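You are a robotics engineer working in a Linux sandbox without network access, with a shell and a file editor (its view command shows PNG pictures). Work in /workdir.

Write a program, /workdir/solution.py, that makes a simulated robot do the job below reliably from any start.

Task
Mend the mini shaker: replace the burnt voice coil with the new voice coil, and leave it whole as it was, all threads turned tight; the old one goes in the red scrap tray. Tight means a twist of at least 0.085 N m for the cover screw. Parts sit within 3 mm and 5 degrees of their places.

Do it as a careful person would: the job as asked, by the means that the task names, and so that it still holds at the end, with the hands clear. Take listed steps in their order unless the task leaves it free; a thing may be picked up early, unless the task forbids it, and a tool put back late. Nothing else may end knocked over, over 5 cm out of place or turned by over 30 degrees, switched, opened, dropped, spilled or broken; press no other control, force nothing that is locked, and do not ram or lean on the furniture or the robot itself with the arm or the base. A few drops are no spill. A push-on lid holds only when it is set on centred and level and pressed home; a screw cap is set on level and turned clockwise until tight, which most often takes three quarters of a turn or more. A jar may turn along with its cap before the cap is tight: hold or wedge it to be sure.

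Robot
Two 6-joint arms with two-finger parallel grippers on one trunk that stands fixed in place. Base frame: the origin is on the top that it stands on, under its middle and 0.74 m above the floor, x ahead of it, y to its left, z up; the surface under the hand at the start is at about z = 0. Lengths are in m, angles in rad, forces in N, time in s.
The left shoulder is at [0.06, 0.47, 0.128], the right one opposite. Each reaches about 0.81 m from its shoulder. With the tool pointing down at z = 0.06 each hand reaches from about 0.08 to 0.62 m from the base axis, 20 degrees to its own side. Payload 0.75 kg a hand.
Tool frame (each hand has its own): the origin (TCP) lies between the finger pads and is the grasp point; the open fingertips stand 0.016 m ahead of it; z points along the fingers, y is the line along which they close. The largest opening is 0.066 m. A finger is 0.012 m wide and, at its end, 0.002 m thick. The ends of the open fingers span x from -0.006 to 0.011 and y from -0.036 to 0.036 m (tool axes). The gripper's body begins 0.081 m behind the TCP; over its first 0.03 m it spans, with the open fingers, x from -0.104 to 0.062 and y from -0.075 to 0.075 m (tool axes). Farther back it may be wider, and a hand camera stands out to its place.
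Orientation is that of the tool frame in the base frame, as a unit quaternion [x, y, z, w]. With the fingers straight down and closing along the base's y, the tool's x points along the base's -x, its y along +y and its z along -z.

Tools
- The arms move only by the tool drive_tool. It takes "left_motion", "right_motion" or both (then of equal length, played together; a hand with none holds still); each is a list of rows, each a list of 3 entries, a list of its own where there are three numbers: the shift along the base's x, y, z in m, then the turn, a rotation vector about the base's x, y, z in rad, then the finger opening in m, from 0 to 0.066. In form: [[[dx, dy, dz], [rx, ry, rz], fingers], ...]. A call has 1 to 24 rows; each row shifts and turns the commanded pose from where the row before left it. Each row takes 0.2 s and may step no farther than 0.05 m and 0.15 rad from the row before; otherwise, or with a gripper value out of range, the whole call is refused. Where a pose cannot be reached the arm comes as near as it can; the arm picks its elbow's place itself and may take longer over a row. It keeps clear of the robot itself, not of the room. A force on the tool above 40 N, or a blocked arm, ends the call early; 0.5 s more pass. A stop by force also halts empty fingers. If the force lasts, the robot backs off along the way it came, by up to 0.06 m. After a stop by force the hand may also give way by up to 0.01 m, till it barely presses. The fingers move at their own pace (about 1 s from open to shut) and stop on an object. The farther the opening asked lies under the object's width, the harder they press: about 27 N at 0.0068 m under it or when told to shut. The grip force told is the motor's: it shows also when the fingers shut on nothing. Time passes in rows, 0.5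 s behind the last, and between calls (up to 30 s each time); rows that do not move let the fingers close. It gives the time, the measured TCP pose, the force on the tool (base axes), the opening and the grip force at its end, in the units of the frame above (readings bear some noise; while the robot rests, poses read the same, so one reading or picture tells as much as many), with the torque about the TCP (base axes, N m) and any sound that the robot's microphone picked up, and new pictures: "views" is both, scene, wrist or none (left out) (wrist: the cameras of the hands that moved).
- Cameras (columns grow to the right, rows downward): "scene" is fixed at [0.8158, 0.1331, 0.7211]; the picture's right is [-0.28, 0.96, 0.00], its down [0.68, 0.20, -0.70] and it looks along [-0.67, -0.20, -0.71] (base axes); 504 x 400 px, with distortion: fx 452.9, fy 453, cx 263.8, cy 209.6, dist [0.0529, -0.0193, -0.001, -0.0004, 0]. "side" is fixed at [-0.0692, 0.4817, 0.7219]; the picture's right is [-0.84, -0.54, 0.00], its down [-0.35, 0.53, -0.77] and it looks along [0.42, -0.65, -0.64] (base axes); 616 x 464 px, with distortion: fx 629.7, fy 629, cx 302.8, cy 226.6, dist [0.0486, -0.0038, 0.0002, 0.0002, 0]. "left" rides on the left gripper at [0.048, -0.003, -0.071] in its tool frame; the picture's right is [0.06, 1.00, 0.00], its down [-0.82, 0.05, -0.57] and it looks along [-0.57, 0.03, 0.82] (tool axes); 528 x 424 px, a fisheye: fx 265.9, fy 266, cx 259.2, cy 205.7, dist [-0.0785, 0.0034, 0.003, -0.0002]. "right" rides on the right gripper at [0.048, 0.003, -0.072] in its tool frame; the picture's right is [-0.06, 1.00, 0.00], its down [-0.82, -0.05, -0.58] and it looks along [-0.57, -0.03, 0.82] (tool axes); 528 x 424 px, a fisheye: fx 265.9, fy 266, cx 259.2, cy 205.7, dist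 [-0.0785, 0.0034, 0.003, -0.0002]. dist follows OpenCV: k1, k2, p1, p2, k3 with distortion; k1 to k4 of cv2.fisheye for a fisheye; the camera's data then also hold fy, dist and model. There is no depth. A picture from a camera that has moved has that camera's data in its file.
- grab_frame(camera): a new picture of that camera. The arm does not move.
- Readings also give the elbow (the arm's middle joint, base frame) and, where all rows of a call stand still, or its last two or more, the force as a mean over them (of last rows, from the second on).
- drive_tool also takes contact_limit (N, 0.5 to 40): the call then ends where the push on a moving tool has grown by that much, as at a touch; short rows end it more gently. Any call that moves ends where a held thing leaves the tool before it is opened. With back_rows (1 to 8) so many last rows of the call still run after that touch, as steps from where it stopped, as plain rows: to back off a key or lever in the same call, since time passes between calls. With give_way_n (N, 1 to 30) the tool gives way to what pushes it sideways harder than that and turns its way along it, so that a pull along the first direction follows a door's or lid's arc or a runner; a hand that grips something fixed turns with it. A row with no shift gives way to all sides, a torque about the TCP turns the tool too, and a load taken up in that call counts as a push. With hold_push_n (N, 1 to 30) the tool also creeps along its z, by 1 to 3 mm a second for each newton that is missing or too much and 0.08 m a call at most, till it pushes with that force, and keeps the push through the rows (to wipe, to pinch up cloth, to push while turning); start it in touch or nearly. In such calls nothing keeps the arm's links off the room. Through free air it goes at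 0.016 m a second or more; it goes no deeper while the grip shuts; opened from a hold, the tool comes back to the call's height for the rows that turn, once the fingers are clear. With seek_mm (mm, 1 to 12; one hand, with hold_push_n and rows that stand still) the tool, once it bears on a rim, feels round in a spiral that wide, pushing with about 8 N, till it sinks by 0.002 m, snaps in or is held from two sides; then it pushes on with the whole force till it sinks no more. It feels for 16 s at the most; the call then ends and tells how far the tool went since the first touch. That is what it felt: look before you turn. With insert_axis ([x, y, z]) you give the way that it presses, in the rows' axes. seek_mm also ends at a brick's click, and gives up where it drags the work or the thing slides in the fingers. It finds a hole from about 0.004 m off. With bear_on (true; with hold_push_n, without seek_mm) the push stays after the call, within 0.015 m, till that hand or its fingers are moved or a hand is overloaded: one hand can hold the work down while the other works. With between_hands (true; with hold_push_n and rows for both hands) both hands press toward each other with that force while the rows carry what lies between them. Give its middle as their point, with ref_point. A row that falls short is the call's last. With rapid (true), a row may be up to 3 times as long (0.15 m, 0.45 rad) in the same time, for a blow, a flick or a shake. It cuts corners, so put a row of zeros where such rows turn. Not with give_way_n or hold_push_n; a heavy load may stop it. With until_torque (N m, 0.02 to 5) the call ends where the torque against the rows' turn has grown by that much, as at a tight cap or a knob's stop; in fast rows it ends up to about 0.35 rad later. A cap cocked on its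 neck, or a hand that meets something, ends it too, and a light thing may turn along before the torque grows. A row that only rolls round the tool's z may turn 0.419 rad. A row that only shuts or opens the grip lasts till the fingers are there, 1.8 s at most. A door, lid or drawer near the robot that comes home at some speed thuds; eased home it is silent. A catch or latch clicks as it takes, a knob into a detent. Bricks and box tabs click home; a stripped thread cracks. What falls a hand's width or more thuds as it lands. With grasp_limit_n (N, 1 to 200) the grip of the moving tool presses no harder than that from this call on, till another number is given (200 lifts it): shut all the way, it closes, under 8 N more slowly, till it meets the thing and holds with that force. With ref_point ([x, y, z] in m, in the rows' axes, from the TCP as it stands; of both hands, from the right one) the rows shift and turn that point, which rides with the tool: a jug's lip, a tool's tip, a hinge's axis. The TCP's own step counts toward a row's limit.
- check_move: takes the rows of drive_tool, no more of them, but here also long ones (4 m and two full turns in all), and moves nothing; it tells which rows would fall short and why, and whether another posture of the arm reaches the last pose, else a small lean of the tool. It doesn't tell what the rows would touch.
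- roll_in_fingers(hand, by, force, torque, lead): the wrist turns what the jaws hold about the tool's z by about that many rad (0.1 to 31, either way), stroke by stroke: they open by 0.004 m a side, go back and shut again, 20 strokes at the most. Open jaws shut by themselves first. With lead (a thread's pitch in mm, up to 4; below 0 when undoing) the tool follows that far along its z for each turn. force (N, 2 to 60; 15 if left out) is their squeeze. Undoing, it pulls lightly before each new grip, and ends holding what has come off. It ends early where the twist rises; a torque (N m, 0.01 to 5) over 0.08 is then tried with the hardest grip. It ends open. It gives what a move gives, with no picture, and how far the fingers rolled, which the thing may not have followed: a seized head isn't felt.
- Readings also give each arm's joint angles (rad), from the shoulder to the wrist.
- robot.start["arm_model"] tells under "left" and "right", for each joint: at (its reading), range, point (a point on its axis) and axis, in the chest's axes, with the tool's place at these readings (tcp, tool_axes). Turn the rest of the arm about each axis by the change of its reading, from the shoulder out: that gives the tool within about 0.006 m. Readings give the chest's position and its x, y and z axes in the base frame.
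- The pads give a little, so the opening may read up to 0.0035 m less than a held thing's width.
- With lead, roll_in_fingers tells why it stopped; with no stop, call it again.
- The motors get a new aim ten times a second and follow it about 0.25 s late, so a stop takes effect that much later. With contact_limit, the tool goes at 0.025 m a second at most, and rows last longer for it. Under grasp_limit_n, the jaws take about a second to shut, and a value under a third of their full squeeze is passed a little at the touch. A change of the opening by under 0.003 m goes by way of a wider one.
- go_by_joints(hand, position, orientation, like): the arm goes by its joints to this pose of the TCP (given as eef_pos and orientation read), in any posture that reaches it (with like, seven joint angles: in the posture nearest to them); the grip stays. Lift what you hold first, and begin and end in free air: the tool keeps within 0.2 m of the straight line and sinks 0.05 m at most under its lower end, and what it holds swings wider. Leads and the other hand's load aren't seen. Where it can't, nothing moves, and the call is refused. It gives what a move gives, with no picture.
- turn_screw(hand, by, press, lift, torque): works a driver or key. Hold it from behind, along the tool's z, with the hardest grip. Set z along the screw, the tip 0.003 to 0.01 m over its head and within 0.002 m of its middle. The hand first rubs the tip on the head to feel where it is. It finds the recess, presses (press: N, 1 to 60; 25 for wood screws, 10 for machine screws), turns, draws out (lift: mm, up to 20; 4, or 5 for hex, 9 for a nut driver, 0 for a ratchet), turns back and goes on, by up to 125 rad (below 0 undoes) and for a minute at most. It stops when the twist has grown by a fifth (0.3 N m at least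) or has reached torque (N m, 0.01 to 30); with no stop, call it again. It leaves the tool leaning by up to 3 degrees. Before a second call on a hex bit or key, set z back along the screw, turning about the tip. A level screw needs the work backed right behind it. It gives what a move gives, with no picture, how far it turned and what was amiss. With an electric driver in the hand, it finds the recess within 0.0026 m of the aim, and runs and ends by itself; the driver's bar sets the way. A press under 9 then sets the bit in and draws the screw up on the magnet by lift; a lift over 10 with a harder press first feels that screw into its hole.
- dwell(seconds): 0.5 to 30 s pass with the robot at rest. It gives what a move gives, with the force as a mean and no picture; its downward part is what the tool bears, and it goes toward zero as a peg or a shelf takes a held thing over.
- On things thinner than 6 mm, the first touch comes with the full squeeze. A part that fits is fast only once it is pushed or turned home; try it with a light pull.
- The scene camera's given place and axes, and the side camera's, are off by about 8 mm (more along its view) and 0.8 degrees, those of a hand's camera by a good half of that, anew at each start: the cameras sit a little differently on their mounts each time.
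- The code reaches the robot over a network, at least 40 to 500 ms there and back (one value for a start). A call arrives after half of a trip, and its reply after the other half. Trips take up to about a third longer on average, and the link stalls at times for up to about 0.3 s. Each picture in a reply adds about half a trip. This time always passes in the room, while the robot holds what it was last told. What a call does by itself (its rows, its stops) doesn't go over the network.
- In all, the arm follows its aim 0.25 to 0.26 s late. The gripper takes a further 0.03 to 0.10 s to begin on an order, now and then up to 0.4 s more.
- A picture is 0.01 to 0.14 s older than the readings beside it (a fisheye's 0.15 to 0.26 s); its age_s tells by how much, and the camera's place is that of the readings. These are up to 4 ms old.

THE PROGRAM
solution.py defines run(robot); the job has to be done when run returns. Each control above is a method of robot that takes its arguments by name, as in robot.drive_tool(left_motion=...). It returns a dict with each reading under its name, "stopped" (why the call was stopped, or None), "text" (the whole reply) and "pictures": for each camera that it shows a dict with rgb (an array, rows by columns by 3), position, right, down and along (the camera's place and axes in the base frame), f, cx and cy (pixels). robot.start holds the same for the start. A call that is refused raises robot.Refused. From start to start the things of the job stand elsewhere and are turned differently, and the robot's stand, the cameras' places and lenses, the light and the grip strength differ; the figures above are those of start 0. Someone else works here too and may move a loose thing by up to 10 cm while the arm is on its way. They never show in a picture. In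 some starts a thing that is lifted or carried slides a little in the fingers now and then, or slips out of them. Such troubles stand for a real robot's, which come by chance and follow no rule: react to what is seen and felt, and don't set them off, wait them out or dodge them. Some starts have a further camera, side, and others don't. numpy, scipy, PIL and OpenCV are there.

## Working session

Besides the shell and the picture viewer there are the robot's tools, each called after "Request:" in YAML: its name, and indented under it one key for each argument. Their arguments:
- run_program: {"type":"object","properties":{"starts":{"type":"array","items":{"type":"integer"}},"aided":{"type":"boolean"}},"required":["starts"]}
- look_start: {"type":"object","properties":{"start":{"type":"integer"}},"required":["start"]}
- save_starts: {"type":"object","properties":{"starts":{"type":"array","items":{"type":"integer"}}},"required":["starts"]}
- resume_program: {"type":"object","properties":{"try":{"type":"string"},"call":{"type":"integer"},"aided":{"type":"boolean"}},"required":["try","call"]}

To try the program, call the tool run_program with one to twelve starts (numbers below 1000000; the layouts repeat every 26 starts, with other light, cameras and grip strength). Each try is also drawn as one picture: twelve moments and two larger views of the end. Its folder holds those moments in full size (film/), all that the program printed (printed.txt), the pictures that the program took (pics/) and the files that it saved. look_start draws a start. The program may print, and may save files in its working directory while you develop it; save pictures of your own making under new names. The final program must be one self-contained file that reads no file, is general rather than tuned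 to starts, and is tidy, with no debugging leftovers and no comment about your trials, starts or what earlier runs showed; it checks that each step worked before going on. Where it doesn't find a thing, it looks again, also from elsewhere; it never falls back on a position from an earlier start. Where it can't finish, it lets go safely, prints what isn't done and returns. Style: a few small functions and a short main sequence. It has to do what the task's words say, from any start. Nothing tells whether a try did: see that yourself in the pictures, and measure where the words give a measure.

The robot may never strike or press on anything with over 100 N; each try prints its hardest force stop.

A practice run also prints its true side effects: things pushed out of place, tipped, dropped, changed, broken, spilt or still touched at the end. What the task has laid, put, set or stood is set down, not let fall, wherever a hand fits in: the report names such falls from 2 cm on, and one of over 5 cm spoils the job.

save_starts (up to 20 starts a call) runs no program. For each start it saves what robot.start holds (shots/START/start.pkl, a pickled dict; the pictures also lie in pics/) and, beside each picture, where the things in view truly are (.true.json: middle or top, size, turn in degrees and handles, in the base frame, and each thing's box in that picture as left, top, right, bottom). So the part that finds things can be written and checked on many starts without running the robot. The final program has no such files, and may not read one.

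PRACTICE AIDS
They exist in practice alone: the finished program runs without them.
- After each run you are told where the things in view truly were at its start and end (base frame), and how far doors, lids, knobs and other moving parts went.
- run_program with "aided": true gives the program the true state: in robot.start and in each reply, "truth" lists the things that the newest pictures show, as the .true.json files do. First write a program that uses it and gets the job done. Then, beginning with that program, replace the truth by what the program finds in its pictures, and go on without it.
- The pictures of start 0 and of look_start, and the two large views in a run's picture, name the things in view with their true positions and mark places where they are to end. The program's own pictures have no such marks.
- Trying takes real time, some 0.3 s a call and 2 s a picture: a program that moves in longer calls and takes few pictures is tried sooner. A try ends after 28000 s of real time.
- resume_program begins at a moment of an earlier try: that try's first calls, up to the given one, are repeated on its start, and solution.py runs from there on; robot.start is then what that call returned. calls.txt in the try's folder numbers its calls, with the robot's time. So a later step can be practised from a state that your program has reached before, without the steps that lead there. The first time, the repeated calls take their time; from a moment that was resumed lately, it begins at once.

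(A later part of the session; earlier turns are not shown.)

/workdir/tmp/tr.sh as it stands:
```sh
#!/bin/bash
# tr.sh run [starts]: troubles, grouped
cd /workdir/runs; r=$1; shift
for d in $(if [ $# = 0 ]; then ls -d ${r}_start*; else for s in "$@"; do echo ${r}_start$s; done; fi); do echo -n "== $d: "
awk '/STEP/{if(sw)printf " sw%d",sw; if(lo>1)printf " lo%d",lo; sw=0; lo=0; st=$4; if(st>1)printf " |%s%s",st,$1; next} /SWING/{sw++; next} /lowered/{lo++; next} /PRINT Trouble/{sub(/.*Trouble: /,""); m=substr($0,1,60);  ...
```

Request:
run_program:
  starts: [111,113,114,116,117,118,119,120,121,122,123,124]

```text
start 111: the program ran to its end; ended at 1269 s after 792 calls; force stops 0; side effects: none; picture: runs/053_start111/film.png
truly, at the start (base frame, m): mini shaker body middle [0.301, -0.003, 0.038], turned -78.0 degrees; new voice coil middle [0.2, -0.236, 0.031], turned -80.0 degrees; flexure ring middle [0.301, -0.003, 0.072], turned -78.0 degrees; shaker cover middle [0.301, -0.003, 0.079], turned -78.0 degrees; cover screw middle [0.291, 0.04, 0.07], turned -78.0 degrees; cover screw middle [0.31, -0.046, 0.07], turned -78.0 degrees; burnt voice coil middle [0.301, -0.003, 0.074], turned -78.0 degrees; red scrap tray top [0.306, 0.339, 0.004], turned -85.0 degrees; red scrap tray middle [0.306, 0.339, 0.015], turned -85.0 degrees; t-handle hex key middle [0.353, -0.298, 0.059], turned -2.0 degrees; shaker leaflet middle [0.556, 0.027, 0.133], turned -87.0 degrees; spares board middle [0.335, -0.257, 0.02], turned -92.0 degrees; red shop towel middle [0.57, 0.406, 0.023], its own corners [[0.642, 0.394, 0.011], [0.627, 0.324, 0.001], [0.599, 0.349, 0.02], [0.526, 0.505, 0.001]], 21% lying open; blue shop towel middle [0.3, 0.538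, 0.016], its own corners [[0.311, 0.576, 0.001], [0.379, 0.533, 0.019], [0.353, 0.553, 0.019], [0.179, 0.584, 0.001]], 29% lying open; orange t-shirt middle [0.571, -0.327, 0.03], its own corners (two of the hem, then the upper outer ends) [[0.539, -0.338, 0.009], [0.565, -0.345, 0.001], [0.629, -0.413, 0.001], [0.544, -0.227, 0.002]], the middle of its top edge [0.614, -0.31, 0.002], 22% lying open
truly, at the end (base frame, m): mini shaker body middle [0.301, -0.002, 0.038], turned -77.0 degrees; new voice coil middle [0.301, -0.002, 0.074], turned -75.0 degrees; flexure ring middle [0.301, -0.001, 0.072], turned -77.0 degrees; shaker cover middle [0.301, -0.002, 0.079], turned -77.0 degrees; cover screw middle [0.291, 0.041, 0.07], turned 106.0 degrees; cover screw middle [0.311, -0.045, 0.07], turned 66.0 degrees; burnt voice coil middle [0.307, 0.337, 0.035], turned -43.0 degrees; red scrap tray top [0.306, 0.339, 0.004], turned -85.0 degrees; t-handle hex key middle [0.351, -0.298, 0.059], turned -2.0 degrees; red plug middle [0.169, -0.472, 0.007], turned 90.0 degrees; yellow plug middle [0.169, -0.496, 0.007], turned 90.0 degrees; green plug middle [0.169, -0.52, 0.007], turned 90.0 degrees; red scrap tray middle [0.306, 0.339, 0.015], turned -85.0 degrees; blue plug middle [0.169, -0.54, 0.007], turned -90.0 degrees; white plug middle [0.169, -0.568, 0.007], turned 90.0 degrees; blue shop towel middle [0.3, 0.538, 0.016], its own corners [[0.311, 0.576, 0.001], [0.379, 0.533, 0.019], [0.353, 0.553, 0.019], [0.179, 0.584, 0.001]], 29% lying open
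The shaker is mended.

start 113: the program ran to its end; ended at 1237 s after 829 calls; force stops 0; side effects: none; picture: runs/053_start113/film.png
truly, at the start (base frame, m): mini shaker body middle [0.306, -0.02, 0.038], turned -61.0 degrees; new voice coil middle [0.347, -0.273, 0.031], turned 132.0 degrees; flexure ring middle [0.306, -0.02, 0.072], turned -61.0 degrees; shaker cover middle [0.306, -0.02, 0.079], turned -61.0 degrees; cover screw middle [0.284, 0.018, 0.07], turned -61.0 degrees; cover screw middle [0.327, -0.058, 0.07], turned -61.0 degrees; burnt voice coil middle [0.306, -0.02, 0.074], turned -61.0 degrees; red scrap tray top [0.342, 0.218, 0.004], turned -66.0 degrees; red scrap tray middle [0.342, 0.218, 0.015], turned -66.0 degrees; shaker leaflet middle [0.614, -0.097, 0.133], turned -87.0 degrees; t-handle hex key middle [0.323, -0.436, 0.059], turned -11.0 degrees; blue shop towel middle [0.35, 0.438, 0.016], its own corners [[0.361, 0.476, 0.001], [0.429, 0.432, 0.019], [0.403, 0.453, 0.019], [0.229, 0.484, 0.001]], 29% lying open; spares board middle [0.312, -0.392, 0.02], turned -101.0 degrees; red shop towel middle [0.62, 0.306, 0.023], its own corners [[0.692, 0.294, 0.011], [0.677, 0.224, 0.001], [0.648, 0.249, 0.02], [0.576, 0.405, 0.001]], 21% lying open
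truly, at the end (base frame, m): mini shaker body middle [0.303, -0.024, 0.038], turned -67.0 degrees; new voice coil middle [0.303, -0.023, 0.074], turned 160.0 degrees; flexure ring middle [0.302, -0.024, 0.072], turned -66.0 degrees; shaker cover middle [0.303, -0.024, 0.079], turned -66.0 degrees; cover screw middle [0.285, 0.017, 0.07], turned 96.0 degrees; cover screw middle [0.32, -0.064, 0.07], turned 47.0 degrees; burnt voice coil middle [0.345, 0.216, 0.035], turned -42.0 degrees; red scrap tray top [0.342, 0.218, 0.004], turned -66.0 degrees; t-handle hex key middle [0.323, -0.436, 0.059], turned -12.0 degrees; spares board middle [0.311, -0.393, 0.02], turned -102.0 degrees; red plug middle [0.219, -0.572, 0.007], turned 90.0 degrees; blue shop towel middle [0.35, 0.438, 0.016], its own corners [[0.361, 0.476, 0.001], [0.429, 0.432, 0.019], [0.403, 0.453, 0.019], [0.229, 0.484, 0.001]], 29% lying open; yellow plug middle [0.219, -0.596, 0.007], turned 90.0 degrees; green plug middle [0.219, -0.62, 0.007], turned 90.0 degrees; blue plug middle [0.219, -0.64, 0.007], turned -90.0 degrees; red scrap tray middle [0.342, 0.218, 0.015], turned -66.0 degrees
The shaker is mended.

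start 114: the program ran to its end; ended at 1363 s after 722 calls; force stops 0; side effects: none; picture: runs/053_start114/film.png
truly, at the start (base frame, m): mini shaker body middle [0.29, -0.147, 0.038], turned -44.0 degrees; new voice coil middle [0.378, -0.305, 0.039], turned 71.0 degrees; flexure ring middle [0.29, -0.147, 0.072], turned -44.0 degrees; shaker cover middle [0.29, -0.147, 0.079], turned -44.0 degrees; cover screw middle [0.259, -0.117, 0.07], turned -44.0 degrees; cover screw middle [0.322, -0.178, 0.07], turned -44.0 degrees; burnt voice coil middle [0.29, -0.147, 0.074], turned -44.0 degrees; red scrap tray top [0.307, 0.179, 0.004], turned -107.0 degrees; t-handle hex key middle [0.369, -0.377, 0.059], turned 16.0 degrees; red scrap tray middle [0.307, 0.179, 0.015], turned -107.0 degrees; spares board middle [0.338, -0.344, 0.02], turned -74.0 degrees; shaker leaflet middle [0.56, -0.061, 0.133], turned -89.0 degrees
truly, at the end (base frame, m): mini shaker body middle [0.288, -0.152, 0.038], turned -47.0 degrees; new voice coil middle [0.288, -0.151, 0.074], turned 97.0 degrees; flexure ring middle [0.289, -0.151, 0.072], turned -46.0 degrees; shaker cover middle [0.288, -0.151, 0.079], turned -47.0 degrees; cover screw middle [0.258, -0.12, 0.07], turned 88.0 degrees; cover screw middle [0.318, -0.184, 0.07], turned 155.0 degrees; burnt voice coil middle [0.31, 0.177, 0.035], turned 28.0 degrees; red scrap tray top [0.307, 0.179, 0.004], turned -107.0 degrees; t-handle hex key middle [0.367, -0.377, 0.059], turned 16.0 degrees; blue shop towel middle [0.3, 0.438, 0.016], its own corners [[0.311, 0.476, 0.001], [0.379, 0.433, 0.019], [0.353, 0.453, 0.019], [0.179, 0.484, 0.001]], 29% lying open; spares board middle [0.338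, -0.344, 0.02], turned -74.0 degrees; red plug middle [0.169, -0.572, 0.007], turned 90.0 degrees; yellow plug middle [0.169, -0.596, 0.007], turned 90.0 degrees; green plug middle [0.169, -0.62, 0.007], turned 90.0 degrees; blue plug middle [0.169, -0.64, 0.007], turned -90.0 degrees; red scrap tray middle [0.307, 0.179, 0.015], turned -107.0 degrees
The shaker is mended.

start 116: the program ran to its end; ended at 1135 s after 745 calls; force stops 0; side effects: none; picture: runs/053_start116/film.png
truly, at the start (base frame, m): mini shaker body middle [0.248, -0.021, 0.038], turned -132.0 degrees; new voice coil middle [0.318, -0.291, 0.039], turned 15.0 degrees; flexure ring middle [0.248, -0.021, 0.072], turned -132.0 degrees; shaker cover middle [0.248, -0.021, 0.079], turned -132.0 degrees; cover screw middle [0.277, 0.011, 0.07], turned -132.0 degrees; cover screw middle [0.218, -0.054, 0.07], turned -132.0 degrees; burnt voice coil middle [0.248, -0.021, 0.074], turned -132.0 degrees; red scrap tray top [0.294, 0.246, 0.004], turned -63.0 degrees; t-handle hex key middle [0.332, -0.347, 0.059], turned -6.0 degrees; red scrap tray middle [0.294, 0.246, 0.015], turned -63.0 degrees; shaker leaflet middle [0.571, -0.078, 0.133], turned -92.0 degrees; spares board middle [0.317, -0.305, 0.02], turned -96.0 degrees; blue shop towel middle [0.3, 0.438, 0.016], its own corners [[0.311, 0.476, 0.001], [0.379, 0.433, 0.019], [0.353, 0.453, 0.019], [0.179, 0.484, 0.001]], 29% lying open; red shop towel middle [0.57, 0.306, 0.023], its own corners [[0.642, 0.294, 0.011], [0.627, 0.224, 0.001], [0.598, 0.249, 0.02], [0.526, 0.405, 0.001]], 21% lying open; orange t-shirt middle [0.571, -0.427, 0.03], its own corners (two of the hem, then the upper outer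 ends) [[0.539, -0.438, 0.009], [0.564, -0.445, 0.001], [0.629, -0.513, 0.001], [0.544, -0.327, 0.002]], the middle of its top edge [0.614, -0.41, 0.002], 22% lying open
truly, at the end (base frame, m): mini shaker body middle [0.248, -0.015, 0.038], turned -127.0 degrees; new voice coil middle [0.248, -0.015, 0.074], turned 1.0 degrees; flexure ring middle [0.248, -0.014, 0.072], turned -127.0 degrees; shaker cover middle [0.248, -0.015, 0.079], turned -127.0 degrees; cover screw middle [0.274, 0.02, 0.07], turned 11.0 degrees; cover screw middle [0.221, -0.05, 0.07], turned 55.0 degrees; burnt voice coil middle [0.295, 0.247, 0.035], turned -118.0 degrees; red scrap tray top [0.294, 0.246, 0.004], turned -63.0 degrees; t-handle hex key middle [0.328, -0.348, 0.059], turned -6.0 degrees; blue shop towel middle [0.3, 0.438, 0.016], its own corners [[0.311, 0.476, 0.001], [0.379, 0.433, 0.019], [0.353, 0.453, 0.019], [0.179, 0.484, 0.001]], 29% lying open; spares board middle [0.315, -0.306, 0.02], turned -97.0 degrees; red plug middle [0.169, -0.572, 0.007], turned 90.0 degrees; red scrap tray middle [0.294, 0.246, 0.015], turned -63.0 degrees; yellow plug middle [0.169, -0.596, 0.007], turned 90.0 degrees; green plug middle [0.169, -0.62, 0.007], turned 90.0 degrees; blue plug middle [0.169, -0.64, 0.007], turned -90.0 degrees
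The shaker is mended.

start 117: the program ran to its end; ended at 54 s after 22 calls; force stops 0; side effects: none; picture: runs/053_start117/film.png
truly, at the start (base frame, m): mini shaker body middle [0.204, -0.058, 0.038], turned -49.0 degrees; new voice coil middle [0.335, 0.005, 0.031], turned -169.0 degrees; flexure ring middle [0.204, -0.058, 0.072], turned -49.0 degrees; shaker cover middle [0.204, -0.058, 0.079], turned -49.0 degrees; cover screw middle [0.175, -0.024, 0.07], turned -49.0 degrees; cover screw middle [0.232, -0.091, 0.07], turned -49.0 degrees; burnt voice coil middle [0.204, -0.058, 0.074], turned -49.0 degrees; red scrap tray top [0.358, 0.337, 0.004], turned -105.0 degrees; t-handle hex key middle [0.378, -0.318, 0.059], turned 15.0 degrees; red scrap tray middle [0.358, 0.337, 0.015], turned -105.0 degrees; shaker leaflet middle [0.557, 0.048, 0.133], turned -94.0 degrees; spares board middle [0.348, -0.285, 0.02], turned -75.0 degrees; orange t-shirt middle [0.571, -0.327, 0.03], its own corners (two of the hem, then the upper outer ends) [[0.539, -0.338, 0.009], [0.565, -0.345, 0.001], [0.629, -0.413, 0.001], [0.544, -0.227, 0.002]], the middle of its top edge [0.614, -0.31, 0.002], 22% lying open; red shop towel middle [0.57, 0.406, 0.023], its own corners [[0.642, 0.394, 0.011], [0.627, 0.324, 0.001], [0.599, 0.349, 0.02], [0.526, 0.505, 0.001]], 21% lying open; blue shop towel middle [0.3, 0.538, 0.016], its own corners [[0.311, 0.576, 0.001], [0.379, 0.533, 0.019], [0.353, 0.553, 0.019], [0.179, 0.584, 0.001]], 29% lying open; red lead middle [0.412, -0.471, 0.003]
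truly, at the end (base frame, m): mini shaker body middle [0.204, -0.058, 0.038], turned -49.0 degrees; new voice coil middle [0.335, 0.005, 0.031], turned -169.0 degrees; flexure ring middle [0.204, -0.058, 0.072], turned -49.0 degrees; shaker cover middle [0.204, -0.058, 0.079], turned -49.0 degrees; cover screw middle [0.175, -0.024, 0.07], turned -49.0 degrees; cover screw middle [0.232, -0.091, 0.07], turned -49.0 degrees; burnt voice coil middle [0.204, -0.058, 0.074], turned -49.0 degrees; red scrap tray top [0.358, 0.337, 0.004], turned -105.0 degrees; t-handle hex key middle [0.378, -0.318, 0.059], turned 15.0 degrees; red plug middle [0.169, -0.472, 0.007], turned 90.0 degrees; yellow plug middle [0.169, -0.496, 0.007], turned 90.0 degrees; green plug middle [0.169, -0.52, 0.007], turned 90.0 degrees; blue plug middle [0.169, -0.54, 0.007], turned -90.0 degrees; white plug middle [0.169, -0.568, 0.007], turned 90.0 degrees; spares board middle [0.348, -0.285, 0.02], turned -75.0 degrees; red lead middle [0.412, -0.471, 0.003]

  File "solution.py", line 103, in links
    for point, axis, turn in zip(self.points, self.axes, rot(self.axes * (q - self.zero)[:, None])):
                                                                          ~~^~~~~~~~~~~
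TypeError: unsupported operand type(s) for -: 'NoneType' and 'float'

start 118: the program ran to its end; ended at 15 s after 8 calls; force stops 0; side effects: none; picture: runs/053_start118/film.png
truly, at the start (base frame, m): mini shaker body middle [0.292, 0.062, 0.038], turned -55.0 degrees; new voice coil middle [0.304, -0.184, 0.031], turned 146.0 degrees; flexure ring middle [0.292, 0.062, 0.072], turned -55.0 degrees; shaker cover middle [0.292, 0.062, 0.079], turned -55.0 degrees; cover screw middle [0.267, 0.099, 0.07], turned -55.0 degrees; cover screw middle [0.318, 0.026, 0.07], turned -55.0 degrees; burnt voice coil middle [0.292, 0.062, 0.074], turned -55.0 degrees; red scrap tray top [0.353, 0.246, 0.004], turned -86.0 degrees; red scrap tray middle [0.353, 0.246, 0.015], turned -86.0 degrees; shaker leaflet middle [0.591, -0.053, 0.133], turned -84.0 degrees; blue shop towel middle [0.35, 0.438, 0.016], its own corners [[0.361, 0.476, 0.001], [0.429, 0.433, 0.019], [0.403, 0.454, 0.019], [0.228, 0.484, 0.001]], 29% lying open; red shop towel middle [0.62, 0.306, 0.023], its own corners [[0.692, 0.294, 0.011], [0.677, 0.224, 0.001], [0.648, 0.249, 0.02], [0.576, 0.406, 0.001]], 21% lying open; t-handle hex key middle [0.359, -0.421, 0.059], turned 17.0 degrees; spares board middle [0.329, -0.388, 0.02], turned -73.0 degrees
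truly, at the end (base frame, m): mini shaker body middle [0.292, 0.062, 0.038], turned -55.0 degrees; new voice coil middle [0.304, -0.184, 0.031], turned 146.0 degrees; flexure ring middle [0.292, 0.062, 0.072], turned -55.0 degrees; shaker cover middle [0.292, 0.062, 0.079], turned -55.0 degrees; cover screw middle [0.267, 0.099, 0.07], turned -55.0 degrees; cover screw middle [0.318, 0.026, 0.07], turned -55.0 degrees; burnt voice coil middle [0.292, 0.062, 0.074], turned -55.0 degrees; red scrap tray top [0.353, 0.246, 0.004], turned -86.0 degrees; blue shop towel middle [0.35, 0.438, 0.016], its own corners [[0.361, 0.476, 0.001], [0.429, 0.433, 0.019], [0.403, 0.454, 0.019], [0.228, 0.484, 0.001]], 29% lying open; red scrap tray middle [0.353, 0.246, 0.015], turned -86.0 degrees; shaker leaflet middle [0.591, -0.053, 0.133], turned -84.0 degrees; t-handle hex key middle [0.359, -0.421, 0.059], turned 17.0 degrees; spares board middle [0.329, -0.388, 0.02], turned -73.0 degrees
, in point
    return apply(self.at, UP * (self.middle if height is None else height))
  File "solution.py", line 34, in apply
    return np.asarray(points, float) @ frame[:3, :3].T + frame[:3, 3]
                                       ~~~~~^^^^^^^^
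TypeError: 'NoneType' object is not subscriptable

start 119: the program ran to its end; ended at 1448 s after 777 calls; force stops 0; side effects: none; picture: runs/053_start119/film.png
truly, at the start (base frame, m): mini shaker body middle [0.37, -0.157, 0.038], turned -120.0 degrees; new voice coil middle [0.412, -0.323, 0.039], turned -119.0 degrees; flexure ring middle [0.37, -0.157, 0.072], turned -120.0 degrees; shaker cover middle [0.37, -0.157, 0.079], turned -120.0 degrees; cover screw middle [0.392, -0.119, 0.07], turned -120.0 degrees; cover screw middle [0.348, -0.196, 0.07], turned -120.0 degrees; burnt voice coil middle [0.37, -0.157, 0.074], turned -120.0 degrees; red scrap tray top [0.388, 0.056, 0.004], turned -50.0 degrees; t-handle hex key middle [0.425, -0.414, 0.059], turned 37.0 degrees; red scrap tray middle [0.388, 0.056, 0.015], turned -50.0 degrees; spares board middle [0.385, -0.394, 0.02], turned -53.0 degrees; shaker leaflet middle [0.605, 0.004, 0.133], turned -93.0 degrees; orange t-shirt middle [0.621, -0.427, 0.03], its own corners (two of the hem, then the upper outer ends) [[0.589, -0.438, 0.009], [0.615, -0.445, 0.001], [0.679, -0.513, 0.001], [0.594, -0.327, 0.002]], the middle of its top edge [0.665, -0.41, 0.002], 22% lying open; red plug middle [0.219, -0.572, 0.007], turned 90.0 degrees; red lead middle [0.462, -0.57, 0.003]
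truly, at the end (base frame, m): mini shaker body middle [0.37, -0.157, 0.038], turned -120.0 degrees; new voice coil middle [0.37, -0.157, 0.074], turned -89.0 degrees; shaker cover middle [0.37, -0.157, 0.079], turned -120.0 degrees; cover screw middle [0.392, -0.119, 0.07], turned -33.0 degrees; cover screw middle [0.348, -0.195, 0.07], turned -96.0 degrees; burnt voice coil middle [0.391, 0.06, 0.035], turned -105.0 degrees; red scrap tray top [0.388, 0.056, 0.004], turned -50.0 degrees; t-handle hex key middle [0.429, -0.413, 0.059], turned 36.0 degrees; blue shop towel middle [0.35, 0.438, 0.016], its own corners [[0.361, 0.476, 0.001], [0.429, 0.433, 0.019], [0.403, 0.454, 0.019], [0.228, 0.484, 0.001]], 29% lying open; red plug middle [0.219, -0.572, 0.007], turned 90.0 degrees; spares board middle [0.388, -0.394, 0.02], turned -52.0 degrees; yellow plug middle [0.219, -0.596, 0.007], turned 90.0 degrees; green plug middle [0.219, -0.62, 0.007], turned 90.0 degrees; blue plug middle [0.219, -0.64, 0.007], turned -90.0 degrees; white plug middle [0.219, -0.668, 0.007], turned 90.0 degrees; red lead middle [0.462, -0.57, 0.003]
The shaker is mended.

start 120: the program ran to its end; ended at 15 s after 8 calls; force stops 0; side effects: none; picture: runs/053_start120/film.png
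truly, at the start (base frame, m): mini shaker body middle [0.214, 0.053, 0.038], turned -140.0 degrees; new voice coil middle [0.216, -0.22, 0.031], turned 170.0 degrees; flexure ring middle [0.214, 0.053, 0.072], turned -140.0 degrees; shaker cover middle [0.214, 0.053, 0.079], turned -140.0 degrees; cover screw middle [0.248, 0.081, 0.07], turned -140.0 degrees; cover screw middle [0.18, 0.024, 0.07], turned -140.0 degrees; burnt voice coil middle [0.214, 0.053, 0.074], turned -140.0 degrees; red scrap tray top [0.325, 0.249, 0.004], turned -97.0 degrees; shaker leaflet middle [0.542, 0.004, 0.133], turned -91.0 degrees; blue shop towel middle [0.3, 0.438, 0.016], its own corners [[0.311, 0.476, 0.001], [0.379, 0.433, 0.019], [0.353, 0.454, 0.019], [0.178, 0.484, 0.001]], 29% lying open; red scrap tray middle [0.325, 0.249, 0.015], turned -97.0 degrees; red shop towel middle [0.57, 0.306, 0.023], its own corners [[0.642, 0.294, 0.011], [0.627, 0.224, 0.001], [0.598, 0.249, 0.02], [0.526, 0.406, 0.001]], 21% lying open; spares board middle [0.329, -0.388, 0.02], turned -118.0 degrees; t-handle hex key middle [0.328, -0.433, 0.059], turned -28.0 degrees
truly, at the end (base frame, m): mini shaker body middle [0.214, 0.053, 0.038], turned -140.0 degrees; new voice coil middle [0.216, -0.22, 0.031], turned 170.0 degrees; flexure ring middle [0.214, 0.053, 0.072], turned -140.0 degrees; shaker cover middle [0.214, 0.053, 0.079], turned -140.0 degrees; cover screw middle [0.248, 0.081, 0.07], turned -140.0 degrees; cover screw middle [0.18, 0.024, 0.07], turned -140.0 degrees; burnt voice coil middle [0.214, 0.053, 0.074], turned -140.0 degrees; red scrap tray top [0.325, 0.249, 0.004], turned -97.0 degrees; blue shop towel middle [0.3, 0.438, 0.016], its own corners [[0.311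, 0.476, 0.001], [0.379, 0.433, 0.019], [0.353, 0.454, 0.019], [0.178, 0.484, 0.001]], 29% lying open; red scrap tray middle [0.325, 0.249, 0.015], turned -97.0 degrees; shaker leaflet middle [0.542, 0.004, 0.133], turned -91.0 degrees; t-handle hex key middle [0.328, -0.433, 0.059], turned -28.0 degrees; spares board middle [0.329, -0.388, 0.02], turned -118.0 degrees; red shop towel middle [0.57, 0.306, 0.023], its own corners [[0.642, 0.294, 0.011], [0.627, 0.224, 0.001], [0.598, 0.249, 0.02], [0.526, 0.406, 0.001]], 21% lying open
, in point
    return apply(self.at, UP * (self.middle if height is None else height))
  File "solution.py", line 34, in apply
    return np.asarray(points, float) @ frame[:3, :3].T + frame[:3, 3]
                                       ~~~~~^^^^^^^^
TypeError: 'NoneType' object is not subscriptable

start 121: the program ran to its end; ended at 1433 s after 923 calls; force stops 0; side effects: none; picture: runs/053_start121/film.png
truly, at the start (base frame, m): mini shaker body middle [0.291, -0.087, 0.038], turned -93.0 degrees; new voice coil middle [0.433, -0.319, 0.031], turned 120.0 degrees; flexure ring middle [0.291, -0.087, 0.072], turned -93.0 degrees; shaker cover middle [0.291, -0.087, 0.079], turned -93.0 degrees; cover screw middle [0.293, -0.043, 0.07], turned -93.0 degrees; cover screw middle [0.289, -0.131, 0.07], turned -93.0 degrees; burnt voice coil middle [0.291, -0.087, 0.074], turned -93.0 degrees; red scrap tray top [0.378, 0.216, 0.004], turned -95.0 degrees; red scrap tray middle [0.378, 0.216, 0.015], turned -95.0 degrees; t-handle hex key middle [0.336, -0.439, 0.059], turned -13.0 degrees; shaker leaflet middle [0.584, -0.004, 0.133], turned -85.0 degrees; spares board middle [0.326, -0.395, 0.02],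 turned -103.0 degrees; blue shop towel middle [0.35, 0.438, 0.016], its own corners [[0.361, 0.476, 0.001], [0.429, 0.432, 0.019], [0.403, 0.453, 0.019], [0.229, 0.484, 0.001]], 29% lying open; red shop towel middle [0.62, 0.306, 0.023], its own corners [[0.692, 0.294, 0.011], [0.677, 0.224, 0.001], [0.648, 0.249, 0.02], [0.576, 0.405, 0.001]], 21% lying open
truly, at the end (base frame, m): mini shaker body middle [0.289, -0.082, 0.038], turned -96.0 degrees; new voice coil middle [0.289, -0.081, 0.074], turned 159.0 degrees; shaker cover middle [0.289, -0.081, 0.079], turned -96.0 degrees; cover screw middle [0.294, -0.038, 0.07], turned -22.0 degrees; cover screw middle [0.284, -0.125, 0.07], turned 111.0 degrees; burnt voice coil middle [0.38, 0.215, 0.035], turned -54.0 degrees; red scrap tray top [0.378, 0.216, 0.004], turned -95.0 degrees; t-handle hex key middle [0.336, -0.44, 0.059], turned 168.0 degrees; spares board middle [0.325, -0.395, 0.02], turned -104.0 degrees; blue shop towel middle [0.35, 0.438, 0.016], its own corners [[0.361, 0.476, 0.001], [0.429, 0.432, 0.019], [0.403, 0.453, 0.019], [0.229, 0.484, 0.001]], 29% lying open; red plug middle [0.219, -0.572, 0.007], turned 90.0 degrees; yellow plug middle [0.219, -0.596, 0.007], turned 90.0 degrees; green plug middle [0.219, -0.62, 0.007], turned 90.0 degrees; blue plug middle [0.219, -0.64, 0.007], turned -90.0 degrees; red scrap tray middle [0.378, 0.216, 0.015], turned -95.0 degrees; white plug middle [0.219, -0.668, 0.007], turned 90.0 degrees
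The shaker is mended.

start 122: the program ran to its end; ended at 1198 s after 785 calls; force stops 0; side effects: none; picture: runs/053_start122/film.png
truly, at the start (base frame, m): mini shaker body middle [0.394, -0.131, 0.038], turned -113.0 degrees; new voice coil middle [0.276, 0.032, 0.031], turned 0.0 degrees; shaker cover middle [0.394, -0.131, 0.079], turned -113.0 degrees; cover screw middle [0.411, -0.09, 0.07], turned -113.0 degrees; cover screw middle [0.377, -0.171, 0.07], turned -113.0 degrees; burnt voice coil middle [0.394, -0.131, 0.074], turned -113.0 degrees; red scrap tray top [0.39, 0.211, 0.004], turned -91.0 degrees; t-handle hex key middle [0.401, -0.368, 0.059], turned 5.0 degrees; spares board middle [0.377, -0.329, 0.02], turned -85.0 degrees; red scrap tray middle [0.39, 0.211, 0.015], turned -91.0 degrees; shaker leaflet middle [0.603, -0.033, 0.133], turned -88.0 degrees; blue shop towel middle [0.35, 0.438, 0.016], its own corners [[0.361, 0.476, 0.001], [0.429, 0.432, 0.019], [0.403, 0.453, 0.019], [0.229, 0.484, 0.001]], 29% lying open
truly, at the end (base frame, m): mini shaker body middle [0.394, -0.131, 0.038], turned -113.0 degrees; new voice coil middle [0.394, -0.13, 0.074], turned -23.0 degrees; flexure ring middle [0.394, -0.13, 0.072], turned -113.0 degrees; shaker cover middle [0.394, -0.131, 0.079], turned -113.0 degrees; cover screw middle [0.411, -0.09, 0.07], turned -27.0 degrees; cover screw middle [0.377, -0.171, 0.07], turned 30.0 degrees; burnt voice coil middle [0.392, 0.21, 0.035], turned -38.0 degrees; red scrap tray top [0.39, 0.211, 0.004], turned -91.0 degrees; t-handle hex key middle [0.4, -0.368, 0.059], turned 4.0 degrees; blue shop towel middle [0.35, 0.438, 0.016], its own corners [[0.361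, 0.476, 0.001], [0.429, 0.432, 0.019], [0.403, 0.453, 0.019], [0.229, 0.484, 0.001]], 29% lying open; red plug middle [0.219, -0.572, 0.007], turned 90.0 degrees; spares board middle [0.378, -0.329, 0.02], turned -85.0 degrees; yellow plug middle [0.219, -0.596, 0.007], turned 90.0 degrees; green plug middle [0.219, -0.62, 0.007], turned 90.0 degrees; blue plug middle [0.219, -0.64, 0.007], turned -90.0 degrees; white plug middle [0.219, -0.668, 0.007], turned 90.0 degrees
The shaker is mended.

start 123: the program ran to its end; ended at 1729 s after 1206 calls; force stops 0; side effects: none; picture: runs/053_start123/film.png
truly, at the start (base frame, m): mini shaker body middle [0.323, -0.108, 0.038], turned -50.0 degrees; new voice coil middle [0.221, 0.098, 0.031], turned -98.0 degrees; flexure ring middle [0.323, -0.108, 0.072], turned -50.0 degrees; shaker cover middle [0.323, -0.108, 0.079], turned -50.0 degrees; cover screw middle [0.294, -0.074, 0.07], turned -50.0 degrees; cover screw middle [0.351, -0.142, 0.07], turned -50.0 degrees; burnt voice coil middle [0.323, -0.108, 0.074], turned -50.0 degrees; red scrap tray top [0.338, 0.122, 0.004], turned -117.0 degrees; red scrap tray middle [0.338, 0.122, 0.015], turned -117.0 degrees; t-handle hex key middle [0.346, -0.367, 0.059], turned -3.0 degrees; shaker leaflet middle [0.562, 0.028, 0.133], turned -89.0 degrees; spares board middle [0.329, -0.326, 0.02], turned -93.0 degrees; red shop towel middle [0.57, 0.356, 0.023], its own corners [[0.642, 0.344, 0.011], [0.627, 0.274, 0.001], [0.598, 0.299, 0.02], [0.526, 0.455, 0.001]], 21% lying open; orange t-shirt middle [0.571, -0.377, 0.03], its own corners (two of the hem, then the upper outer ends) [[0.539, -0.388, 0.009], [0.564, -0.395, 0.001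], [0.629, -0.463, 0.001], [0.544, -0.277, 0.002]], the middle of its top edge [0.614, -0.36, 0.002], 22% lying open; blue shop towel middle [0.3, 0.488, 0.016], its own corners [[0.311, 0.526, 0.001], [0.379, 0.483, 0.019], [0.353, 0.503, 0.019], [0.179, 0.534, 0.001]], 29% lying open; red lead middle [0.412, -0.521, 0.003]
truly, at the end (base frame, m): mini shaker body middle [0.314, -0.11, 0.038], turned -44.0 degrees; new voice coil middle [0.314, -0.11, 0.074], turned -110.0 degrees; flexure ring middle [0.314, -0.11, 0.072], turned -43.0 degrees; shaker cover middle [0.314, -0.11, 0.079], turned -44.0 degrees; cover screw middle [0.282, -0.08, 0.07], turned 57.0 degrees; cover screw middle [0.346, -0.141, 0.07], turned 109.0 degrees; burnt voice coil middle [0.342, 0.12, 0.035], turned -20.0 degrees; red scrap tray top [0.338, 0.121, 0.004], turned -117.0 degrees; t-handle hex key middle [0.341, -0.371, 0.059], turned -4.0 degrees; red plug middle [0.169, -0.522, 0.007], turned 90.0 degrees; blue shop towel middle [0.3, 0.488, 0.016], its own corners [[0.311, 0.526, 0.001], [0.379, 0.483, 0.019], [0.353, 0.503, 0.019], [0.179, 0.534, 0.001]], 29% lying open; spares board middle [0.325, -0.328, 0.02], turned -96.0 degrees; yellow plug middle [0.169, -0.546, 0.007], turned 90.0 degrees; green plug middle [0.169, -0.57, 0.007], turned 90.0 degrees; blue plug middle [0.169, -0.59, 0.007], turned -90.0 degrees; white plug middle [0.169, -0.618, 0.007], turned 90.0 degrees
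The shaker is mended.

start 124: the program ran to its end; ended at 1287 s after 753 calls; force stops 0; side effects: none; picture: runs/053_start124/film.png
truly, at the start (base frame, m): mini shaker body middle [0.279, -0.042, 0.038], turned -117.0 degrees; new voice coil middle [0.296, -0.345, 0.039], turned 61.0 degrees; flexure ring middle [0.279, -0.042, 0.072], turned -117.0 degrees; shaker cover middle [0.279, -0.042, 0.079], turned -117.0 degrees; cover screw middle [0.299, -0.003, 0.07], turned -117.0 degrees; cover screw middle [0.259, -0.081, 0.07], turned -117.0 degrees; burnt voice coil middle [0.279, -0.042, 0.074], turned -117.0 degrees; red scrap tray top [0.352, 0.203, 0.004], turned -115.0 degrees; red scrap tray middle [0.352, 0.203, 0.015], turned -115.0 degrees; t-handle hex key middle [0.37, -0.405, 0.059], turned 0.0 degrees; spares board middle [0.35, -0.365, 0.02], turned -90.0 degrees; blue shop towel middle [0.35, 0.438, 0.016], its own corners [[0.361, 0.476, 0.001], [0.429, 0.432, 0.019], [0.403, 0.453, 0.019], [0.229, 0.484, 0.001]], 29% lying open; shaker leaflet middle [0.617, -0.054, 0.133], turned -91.0 degrees; red shop towel middle [0.62, 0.306, 0.023], its own corners [[0.692, 0.294, 0.011], [0.677, 0.224, 0.001], [0.648, 0.249, 0.02], [0.576, 0.405, 0.001]], 21% lying open
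truly, at the end (base frame, m): mini shaker body middle [0.28, -0.041, 0.038], turned -116.0 degrees; new voice coil middle [0.281, -0.041, 0.074], turned 99.0 degrees; shaker cover middle [0.28, -0.041, 0.079], turned -116.0 degrees; cover screw middle [0.299, -0.001, 0.07], turned -48.0 degrees; cover screw middle [0.261, -0.08, 0.07], turned -58.0 degrees; burnt voice coil middle [0.354, 0.201, 0.035], turned -89.0 degrees; red scrap tray top [0.352, 0.202, 0.004], turned -115.0 degrees; t-handle hex key middle [0.369, -0.406, 0.059], turned 0.0 degrees; spares board middle [0.349, -0.366, 0.02], turned -90.0 degrees; blue shop towel middle [0.35, 0.438, 0.016], its own corners [[0.361, 0.476, 0.001], [0.429, 0.432, 0.019], [0.403, 0.453, 0.019], [0.229, 0.484, 0.001]], 29% lying open; red plug middle [0.219, -0.572, 0.007], turned 90.0 degrees; yellow plug middle [0.219, -0.596, 0.007], turned 90.0 degrees; green plug middle [0.219, -0.62, 0.007], turned 90.0 degrees; blue plug middle [0.219, -0.64, 0.007], turned -90.0 degrees; red scrap tray middle [0.352, 0.202, 0.015], turned -115.0 degrees; white plug middle [0.219, -0.668, 0.007], turned 90.0 degrees
The shaker is mended.
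```

```bash
cd /workdir; for s in 117 118 120; do echo == $s; cut -c1-170 runs/053_start$s/say.txt | sed 's/ moved.*//' | grep -v "^ *[~^]*$" | tail -42 | grep -v "File\|^    [a-z]" | tail -24;  grep -A30 Traceback runs/053_start$s/say.txt | grep File | sed 's/.*, in //' | tr '\n' '>'; echo; done
```

```text
== 117
[6 12]   fit shaker 0.99 at [213.9 -51.1  39.6] yaw 132 tilt 3.3
[6 12]   fit shaker 0.99 at [213.9 -51.1  39.6] yaw 132 tilt 3.3
[6 12]   fit shaker 0.75 at [213.9 -51.1  39.6] yaw 42 tilt 3.3
[6 12]   fit shaker 0.75 at [213.9 -51.1  39.6] yaw 42 tilt 3.3
[6 12]   fit shaker 0.99 at [213.9 -51.1  39.6] yaw 132 tilt 3.3
[6 12]   fit shaker 0.99 at [213.9 -51.1  39.6] yaw 132 tilt 3.3
[6 12]   fit shaker 0.99 at [213.9 -51.1  39.6] yaw 132 tilt 3.3
[8 18]   fit shaker 0.88 at [193.5 -53.9  36.2] yaw 132 tilt 0.6
[10 24]   fit shaker 0.97 at [192.7 -51.4  37.7] yaw 132 tilt 0.2
[13 31]   fit shaker 0.96 at [192.5 -52.6  37.7] yaw 132 tilt 0.3
[15 36]   fit shaker 0.96 at [193.1 -52.4  38. ] yaw 132 tilt 0.0
[18 46]   fit shaker 0.23 at [ 340.9 -266.7   48.7] yaw 102 tilt 1.7
[18 46]   fit shaker 0.16 at [ 330.7 -262.6   53.7] yaw 17 tilt 6.7
[18 46]   fit shaker 0.23 at [ 340.7 -266.4   49.1] yaw 102 tilt 1.7
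[18 46]   fit shaker 0.24 at [ 341.  -266.8   48.5] yaw 102 tilt 1.7
[18 46]   fit shaker 0.20 at [ 316.5 -254.6   67.8] yaw 13 tilt 1.4
[18 46]   fit shaker 0.74 at [203.6 -59.1  40.5] yaw 38 tilt 0.4
[18 46]   fit shaker 0.74 at [203.6 -59.1  40.5] yaw 38 tilt 0.4
[18 46] PRINT Trouble: a place is out of the left hand's reach.
[18 46]    in wake > calibrate > go
[21 52] recover -> None
[22 54] Traceback (most recent call last):
TypeError: unsupported operand type(s) for -: 'NoneType' and 'float'
[22 54] END cpu 7
run>run>attempt>attempt>wake>jump>forward>links>
== 118
[0 0] STEP 0 wake
[6 11]   fit shaker 0.12 at [278.1 103.5  25.8] yaw 58 tilt 0.9
[6 11]   fit shaker 0.18 at [284.6  98.8  30.5] yaw 35 tilt 10.4
[6 11]   fit shaker 0.18 at [289.5  93.8  26.4] yaw 125 tilt 4.5
[6 11]   fit shaker 0.17 at [272.6 106.5  32.2] yaw 120 tilt 2.1
[6 11]   fit shaker 0.12 at [282.5  90.6  37.8] yaw 133 tilt 4.3
[6 11]   fit shaker 0.20 at [272.1 105.2  34.3] yaw 30 tilt 2.0
[8 15]   fit shaker 0.26 at [ 295.1 -330.6   71.3] yaw 15 tilt 6.4
[8 15] Traceback (most recent call last):
TypeError: 'NoneType' object is not subscriptable
[8 15] END cpu 3
run>run>attempt>attempt>wake><genexpr>>spot><genexpr>><lambda>>plausible>
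== 120
[0 0] STEP 0 wake
[6 10]   fit shaker 0.14 at [254.9 177.1  29.6] yaw 109 tilt 2.9
[6 10]   fit shaker 0.19 at [262.7 171.7  33.5] yaw 120 tilt 3.3
[6 10]   fit shaker 0.18 at [261.7 178.3  28.8] yaw 33 tilt 5.8
[6 10]   fit shaker 0.15 at [253.7 180.1  26.1] yaw 22 tilt 2.0
[6 10]   fit shaker 0.26 at [276.7 219.6  50.9] yaw 92 tilt 4.3
[6 10]   fit shaker 0.54 at [299.4 211.1  59.1] yaw 176 tilt 1.4
[8 14]   fit shaker 0.24 at [ 337.9 -391.9   60.7] yaw 68 tilt 3.7
[8 14]   fit shaker 0.22 at [ 338.3 -395.6   57.1] yaw 159 tilt 4.8
[8 14]   fit shaker 0.24 at [ 337.6 -389.5   63.2] yaw 68 tilt 3.7
[8 14] Traceback (most recent call last):
TypeError: 'NoneType' object is not subscriptable
[8 14] END cpu 3
run>run>attempt>attempt>wake><genexpr>>spot><genexpr>><lambda>>plausible>
```

```bash
cd /workdir && bash tmp/tr.sh 053 111 113 114 116 119 121 122 123 124 | cut -c1-220
```

```text
== 053_start111:  |2[53 |3[129 |4[225 |5[256 |6[286 |7[319 |8[366 |9[426 lo2 |10[486 |11[552
     [639 the fingers have lost a cover screw. @run_in>spin>stroke |12[671 sw1 lo2 |13[718 sw1 lo2 |14[757 |15[788
== 053_start113:  |2[53 |3[122 |4[215 |5[245 |6[276 |7[308 |8[347 |9[406 |10[452 |11[520
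     [575 the right hand was stopped in row 9 (right hand): the held t @run_in>spin>stroke>roll>send>drive |12[605 sw1 lo2 |13[666 sw3 lo7 |14[789 |15[825
== 053_start114:  |2[51 |3[135 |4[210 |5[243 |6[270 |7[305 |8[349 |9[406 |10[452 |11[522 |12[589 sw1 lo2 |13[640 sw1 lo2 |14[684 |15[718
== 053_start116:  |2[49 |3[122 |4[200 |5[229 |6[261 |7[290 |8[338 |9[394 lo2 |10[455 |11[531 |12[595 sw1 lo3 |13[656 sw1 lo2 |14[703
     [736 the hex key doesn't sit right. @return_key>put |15[741
== 053_start119:  |2[51 |3[155 |4[242 |5[272 |6[301 |7[339 |8[382 |9[435 |10[479 |11[567 |12[644 sw1 lo2 |13[686 sw1 lo4 |14[744 |15[772
== 053_start121:  |2[51 |3[144 |4[224 |5[254 |6[286 |7[318 |8[361 |9[415 |10[462 |11[544 |12[618 sw1 lo2 |13[669 sw1 lo3 |14[720
     [724 the hex key has slipped in the fingers. @return_key>put>sink>hover>check_hold
     [725 the right hand was stopped in row 1 (right hand): the held t @recover>relax>send>drive lo11 |15[919
== 053_start122:  |2[53 |3[149 |4[238 |5[269 |6[298 |7[335 |8[384 |9[437 |10[486 |11[548 |12[624 sw2 lo4 |13[713 sw1 lo2 |14[743
     [776 the hex key doesn't sit right. @return_key>put |15[781
== 053_start123:  |2[51 |3[137 |4[223 |5[254 |6[284 |7[322 |8[373 |9[440 |10[486 |11[559 |12[631
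     [1047 the hex key doesn't sit right. @tighten>return_key>put sw1 lo38 |13[1126 sw1 lo2 |14[1170 |15[1202
== 053_start124:  |2[51 |3[139 |4[219 |5[253 |6[284 |7[315 |8[360 |9[414 |10[456
     [526 the right hand was stopped in row 1 (right hand): the held t @run_in>recover>relax>send>drive |11[545 |12[616 sw1 lo2 |13[674 sw1 lo2 |14[716 |15[749
```

```bash
cd /workdir && echo == 121; awk '/STEP 14/{p=1} p' runs/053_start121/say.txt | awk '!/  fit/ || $0 ~ / (0\.[4-9][0-9]|1\.00) at/' | sed 's/ moved.*//' | cut -c1-140 | head -50; echo == 123;  awk '/STEP 12/{p=1} /STEP 13/{exit} p' runs/053_start123/say.txt | grep -v "fit shaker\|fit key's" | sed 's/ moved.*//; s/lowered from \[[^]]*\] miss/L/' | cut -c1-110 | head -75
```

```text
== 121
[720 1146] STEP 14 return_key
[724 1153] PRINT Trouble: the hex key has slipped in the fingers.
[724 1153]    in return_key > put > sink > hover > check_hold
[725 1154] STOPPED stopped in row 1 (right hand): the held thing left the tool; the commanded pose is now the measured one
[725 1154] SOUND ['heard: thud']
[725 1154] PRINT Trouble: the right hand was stopped in row 1 (right hand): the held thing left the tool; the commanded pose is now the meas
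[725 1154]    in recover > relax > send > drive
[728 1158] recover -> None
[730 1162]   fit hex key 0.97 at [ 455.7 -525.4    8.5] yaw -45 tilt 90.1
[730 1162]   fit hex key 0.98 at [ 455.6 -525.4    8.8] yaw -37 tilt 90.3
[730 1162]   fit hex key 0.99 at [ 455.8 -525.4    8.2] yaw -60 tilt 89.9
[730 1162]   fit hex key 0.98 at [ 455.2 -525.5   10.1] yaw -18 tilt 91.3
[730 1162]   fit hex key 0.98 at [ 455.7 -525.4    8.7] yaw -41 tilt 90.2
[733 1168]   fit hex key 0.92 at [ 454.7 -525.7   10.3] yaw 74 tilt 92.0
[733 1168] sits hex key -> False
[737 1174]   fit hex key 0.96 at [ 454.5 -525.2    9.8] yaw -13 tilt 91.2
[739 1175]   fit hex key 0.98 at [ 454.6 -525.4    9.7] yaw -5 tilt 91.3
[739 1175] sits hex key -> False
[739 1175] plan hex key -> ('right', array([ 3.14, -0.5 ]), 'to', array([ 324., -443.,   -1.]), 'yaw 142')
[743 1180]   fit key's holder 0.99 at [ 324.9 -443.8   19.6] yaw 166 tilt 0.0
[747 1185]   fit hex key 0.98 at [ 453.9 -525.2    9.5] yaw -15 tilt 91.0
[752 1195]   fit hex key 0.82 at [ 456.3 -526.4    8.2] yaw 11 tilt 90.2
[758 1204] lowered from [ 1.  -0.7  3.8] miss [ 0.1  0.1 -2.1] F 4
[763 1210]   fit hex key 0.83 at [ 458.6 -526.6   60.3] yaw 30 tilt 90.4
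[763 1210] pick hex key -> None
[767 1219]   fit hex key 0.77 at [ 307.  -469.2  107.9] yaw 142 tilt 1.9
[767 1219]   fit key's holder 0.80 at [ 325.6 -443.9   18.9] yaw 166 tilt 0.2
[775 1231] lowered from [ 0.1  0.2 34.6] miss [ 1.   0.5 30.5] F 6
[777 1232]   fit hex key 0.84 at [ 326.9 -443.6   87.9] yaw 142 tilt 3.7
[782 1239] lowered from [ 0.2  0.1 33.5] miss [ 1.1 -0.3 32. ] F 6
[784 1240]   fit hex key 0.87 at [ 329.6 -441.9   88.2] yaw 142 tilt 2.0
[790 1249] lowered from [ 0.6  0.3 33.6] miss [ 1.   0.5 31.3] F 8
[792 1250]   fit hex key 0.85 at [ 328.7 -442.8   88.3] yaw 142 tilt 2.0
[801 1262] lowered from [ 0.9  0.2 31.9] miss [ 1.5 -0.1 31.6] F 7
[803 1263]   fit hex key 0.91 at [ 329.7 -440.9   87.9] yaw 143 tilt 0.4
[811 1274] lowered from [ 0.3 -0.1 34.1] miss [ 0.9  0.3 31.7] F 6
[813 1275]   fit hex key 0.78 at [ 327.2 -441.9   88.5] yaw 142 tilt 1.6
[823 1289] lowered from [ 0.1 -0.5 33.8] miss [ 1.  -0.6 31.5] F 7
[825 1290]   fit hex key 0.89 at [ 329.6 -444.7   87.9] yaw 142 tilt 3.3
[834 1303] lowered from [ 0.2  0.4 32.3] miss [ 0.6  0.3 32. ] F 7
[836 1304]   fit hex key 0.90 at [ 328.2 -439.    88.1] yaw 142 tilt 0.4
[857 1334] lowered from [ 0.5 -0.3 33.2] miss [ 0.1  0.1 -0.1] F 11
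[859 1335]   fit hex key 0.79 at [ 326.5 -443.7   56.4] yaw 142 tilt 0.8
[859 1335] sink hex key -> None
[862 1339]   fit hex key 0.83 at [ 331.1 -438.9   59.4] yaw 142 tilt 1.0
[862 1339] sits hex key -> True
[868 1356]   fit hex key 0.91 at [ 329.5 -440.3   58.7] yaw 140 tilt 0.7
[874 1365]   fit hex key 0.76 at [ 325.4 -441.9  106.3] yaw 140 tilt 3.0
[874 1365] pick hex key -> None
[876 1368]   fit hex key 0.74 at [ 308.5 -439.1  115.5] yaw 167 tilt 1.3
== 123
[631 952] STEP 12 g
[635 960]   fit hex key 1.00 at [ 345.9 -372.    58.3] yaw -5 tilt 0.3
[637 965]   fit hex key 0.63 at [ 346.8 -371.3   58.6] yaw -4 tilt 0.5
[643 974]   fit hex key 0.69 at [ 345.4 -373.1  107.4] yaw -4 tilt 1.0
[643 974] pick hex key -> None
[648 984]   fit hex key 0.39 at [ 252.3 -153.8  153.5] yaw 105 tilt 1.0
[648 984]   fit hex key 0.66 at [ 251.3 -150.1  143. ] yaw 105 tilt 2.7
[655 994] L [1.4 1.4 6.5] F 8
[657 995] TIP None
[663 1006]   fit hex key 0.76 at [ 325.9 -370.4  116.5] yaw -5 tilt 3.8
[677 1024] L [ 4.4 -0.2 30.7] F 6
[679 1025]   fit hex key 0.72 at [ 346.7 -374.2   92.1] yaw -4 tilt 1.5
[692 1041] L [ 2.9  0.7 32. ] F 6
[694 1042]   fit hex key 0.73 at [ 343.8 -372.4   91.7] yaw -4 tilt 1.9
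[706 1057] L [ 3.1  0.3 31.8] F 10
[708 1058]   fit hex key 0.79 at [ 347.2 -374.5   92.9] yaw -5 tilt 1.2
[721 1075] L [ 2.7  1.1 31.5] F 7
[723 1076]   fit hex key 0.79 at [ 343.7 -371.    92.5] yaw -4 tilt 2.0
[732 1087] L [ 2.4  0.5 31.7] F 6
[734 1088]   fit hex key 0.82 at [ 343.5 -374.4   94.6] yaw -5 tilt 1.6
[742 1098] L [ 3.7  1.2 31.1] F 6
[744 1099]   fit hex key 0.79 at [ 345.7 -373.    94.6] yaw -4 tilt 0.9
[754 1112] L [ 3.3  2.1 31.8] F 6
[756 1113]   fit hex key 0.80 at [ 343.  -369.8   94.3] yaw -4 tilt 1.2
[765 1124] L [ 4.   1.2 31.5] F 9
[767 1125]   fit hex key 0.75 at [ 342.5 -374.4   93.1] yaw -4 tilt 3.0
[788 1155] L [ 1.1 -0.1 -0.1] F 9
[790 1155]   fit hex key 0.64 at [ 344.1 -372.3   59.3] yaw -4 tilt 0.8
[790 1155] sink hex key -> None
[793 1158]   fit hex key 0.53 at [ 346.7 -373.1   59.6] yaw -3 tilt 1.1
[793 1158] sits hex key -> True
[796 1165]   fit hex key 1.00 at [ 345.1 -374.2   57.9] yaw -5 tilt 1.4
[798 1170]   fit hex key 0.65 at [ 346.5 -373.6   58.5] yaw -4 tilt 1.2
[805 1180]   fit hex key 0.73 at [ 346.  -374.6  109. ] yaw -4 tilt 2.8
[805 1180] pick hex key -> None
[810 1190]   fit hex key 0.76 at [ 251.6 -153.1  157.2] yaw 104 tilt 0.7
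[819 1202] L [2.2 2.1 4.1] F 8
[821 1203] TIP [-1.1 -0.7 -0.3]
[835 1222] L [0.6 0.1 3.7] F 6
[844 1233] L [1.2 1.1 3.6] F 7
[851 1242] L [ 0.4 -0.3  2.6] F 7
[858 1251] L [2.  0.5 3.7] F 9
[864 1258] L [1.7 1.  3.7] F 8
[874 1271] L [-0.6  0.5  2.5] F 7
[884 1283] L [ 1.2 -0.3  3.7] F 9
[889 1290] L [ 0.5 -0.4  3.7] F 6
[893 1295] L [ 0.1 -0.6  2.5] F 6
[898 1301] L [1.5 1.  3.6] F 6
[898 1301] tap_key -> False
[904 1308]   fit hex key 0.80 at [ 251.8 -156.1  149.3] yaw 104 tilt 0.9
[911 1318] L [ 0.2 -0.6  4.9] F 7
[913 1319] TIP [-0.3 -0.4 -1.2]
[930 1342] L [1.  1.9 0.4] F 11
[939 1353] L [0.7 0.8 0.1] F 8
[947 1364] L [0.4 0.7 3.8] F 6
[952 1370] L [1.2 0.9 3.7] F 7
[960 1380] L [-0.8 -0.   4.9] F 7
[966 1387] L [ 0.1 -0.2  4.8] F 10
[975 1399] L [-0.6  0.4  3.6] F 8
[983 1410] L [-0.8  0.5  4.8] F 7
[990 1418] L [ 0.3 -0.   4.9] F 7
[996 1426] L [ 1.6 -0.1  3.4] F 9
[996 1426] tap_key -> False
[1002 1433]   fit hex key 0.88 at [ 251.7 -156.3  142.4] yaw 104 tilt 2.1
[1011 1446] L [-0.2  1.8  4.5] F 10
[1013 1447] TIP [-2.   1.  -0.6]
[1019 1460]   fit hex key 0.83 at [ 320.1 -372.5  118. ] yaw -5 tilt 0.5
[1042 1492] L [ 0.6 -0.  -2.4] F 6
[1044 1493]   fit hex key 0.66 at [ 341.4 -373.4   59.2] yaw -4 tilt 0.4
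[1044 1493] sink hex key -> None
[1047 1496]   fit hex key 0.41 at [ 341.2 -374.6   59.1] yaw -4 tilt 0.2
[1047 1496] PRINT Trouble: the hex key doesn't sit right.
[1047 1496]    in tighten > return_key > put
[1050 1500] recover -> None
[1052 1505]   fit hex key 1.00 at [ 340.3 -374.8   58.4] yaw -4 tilt 0.3
```

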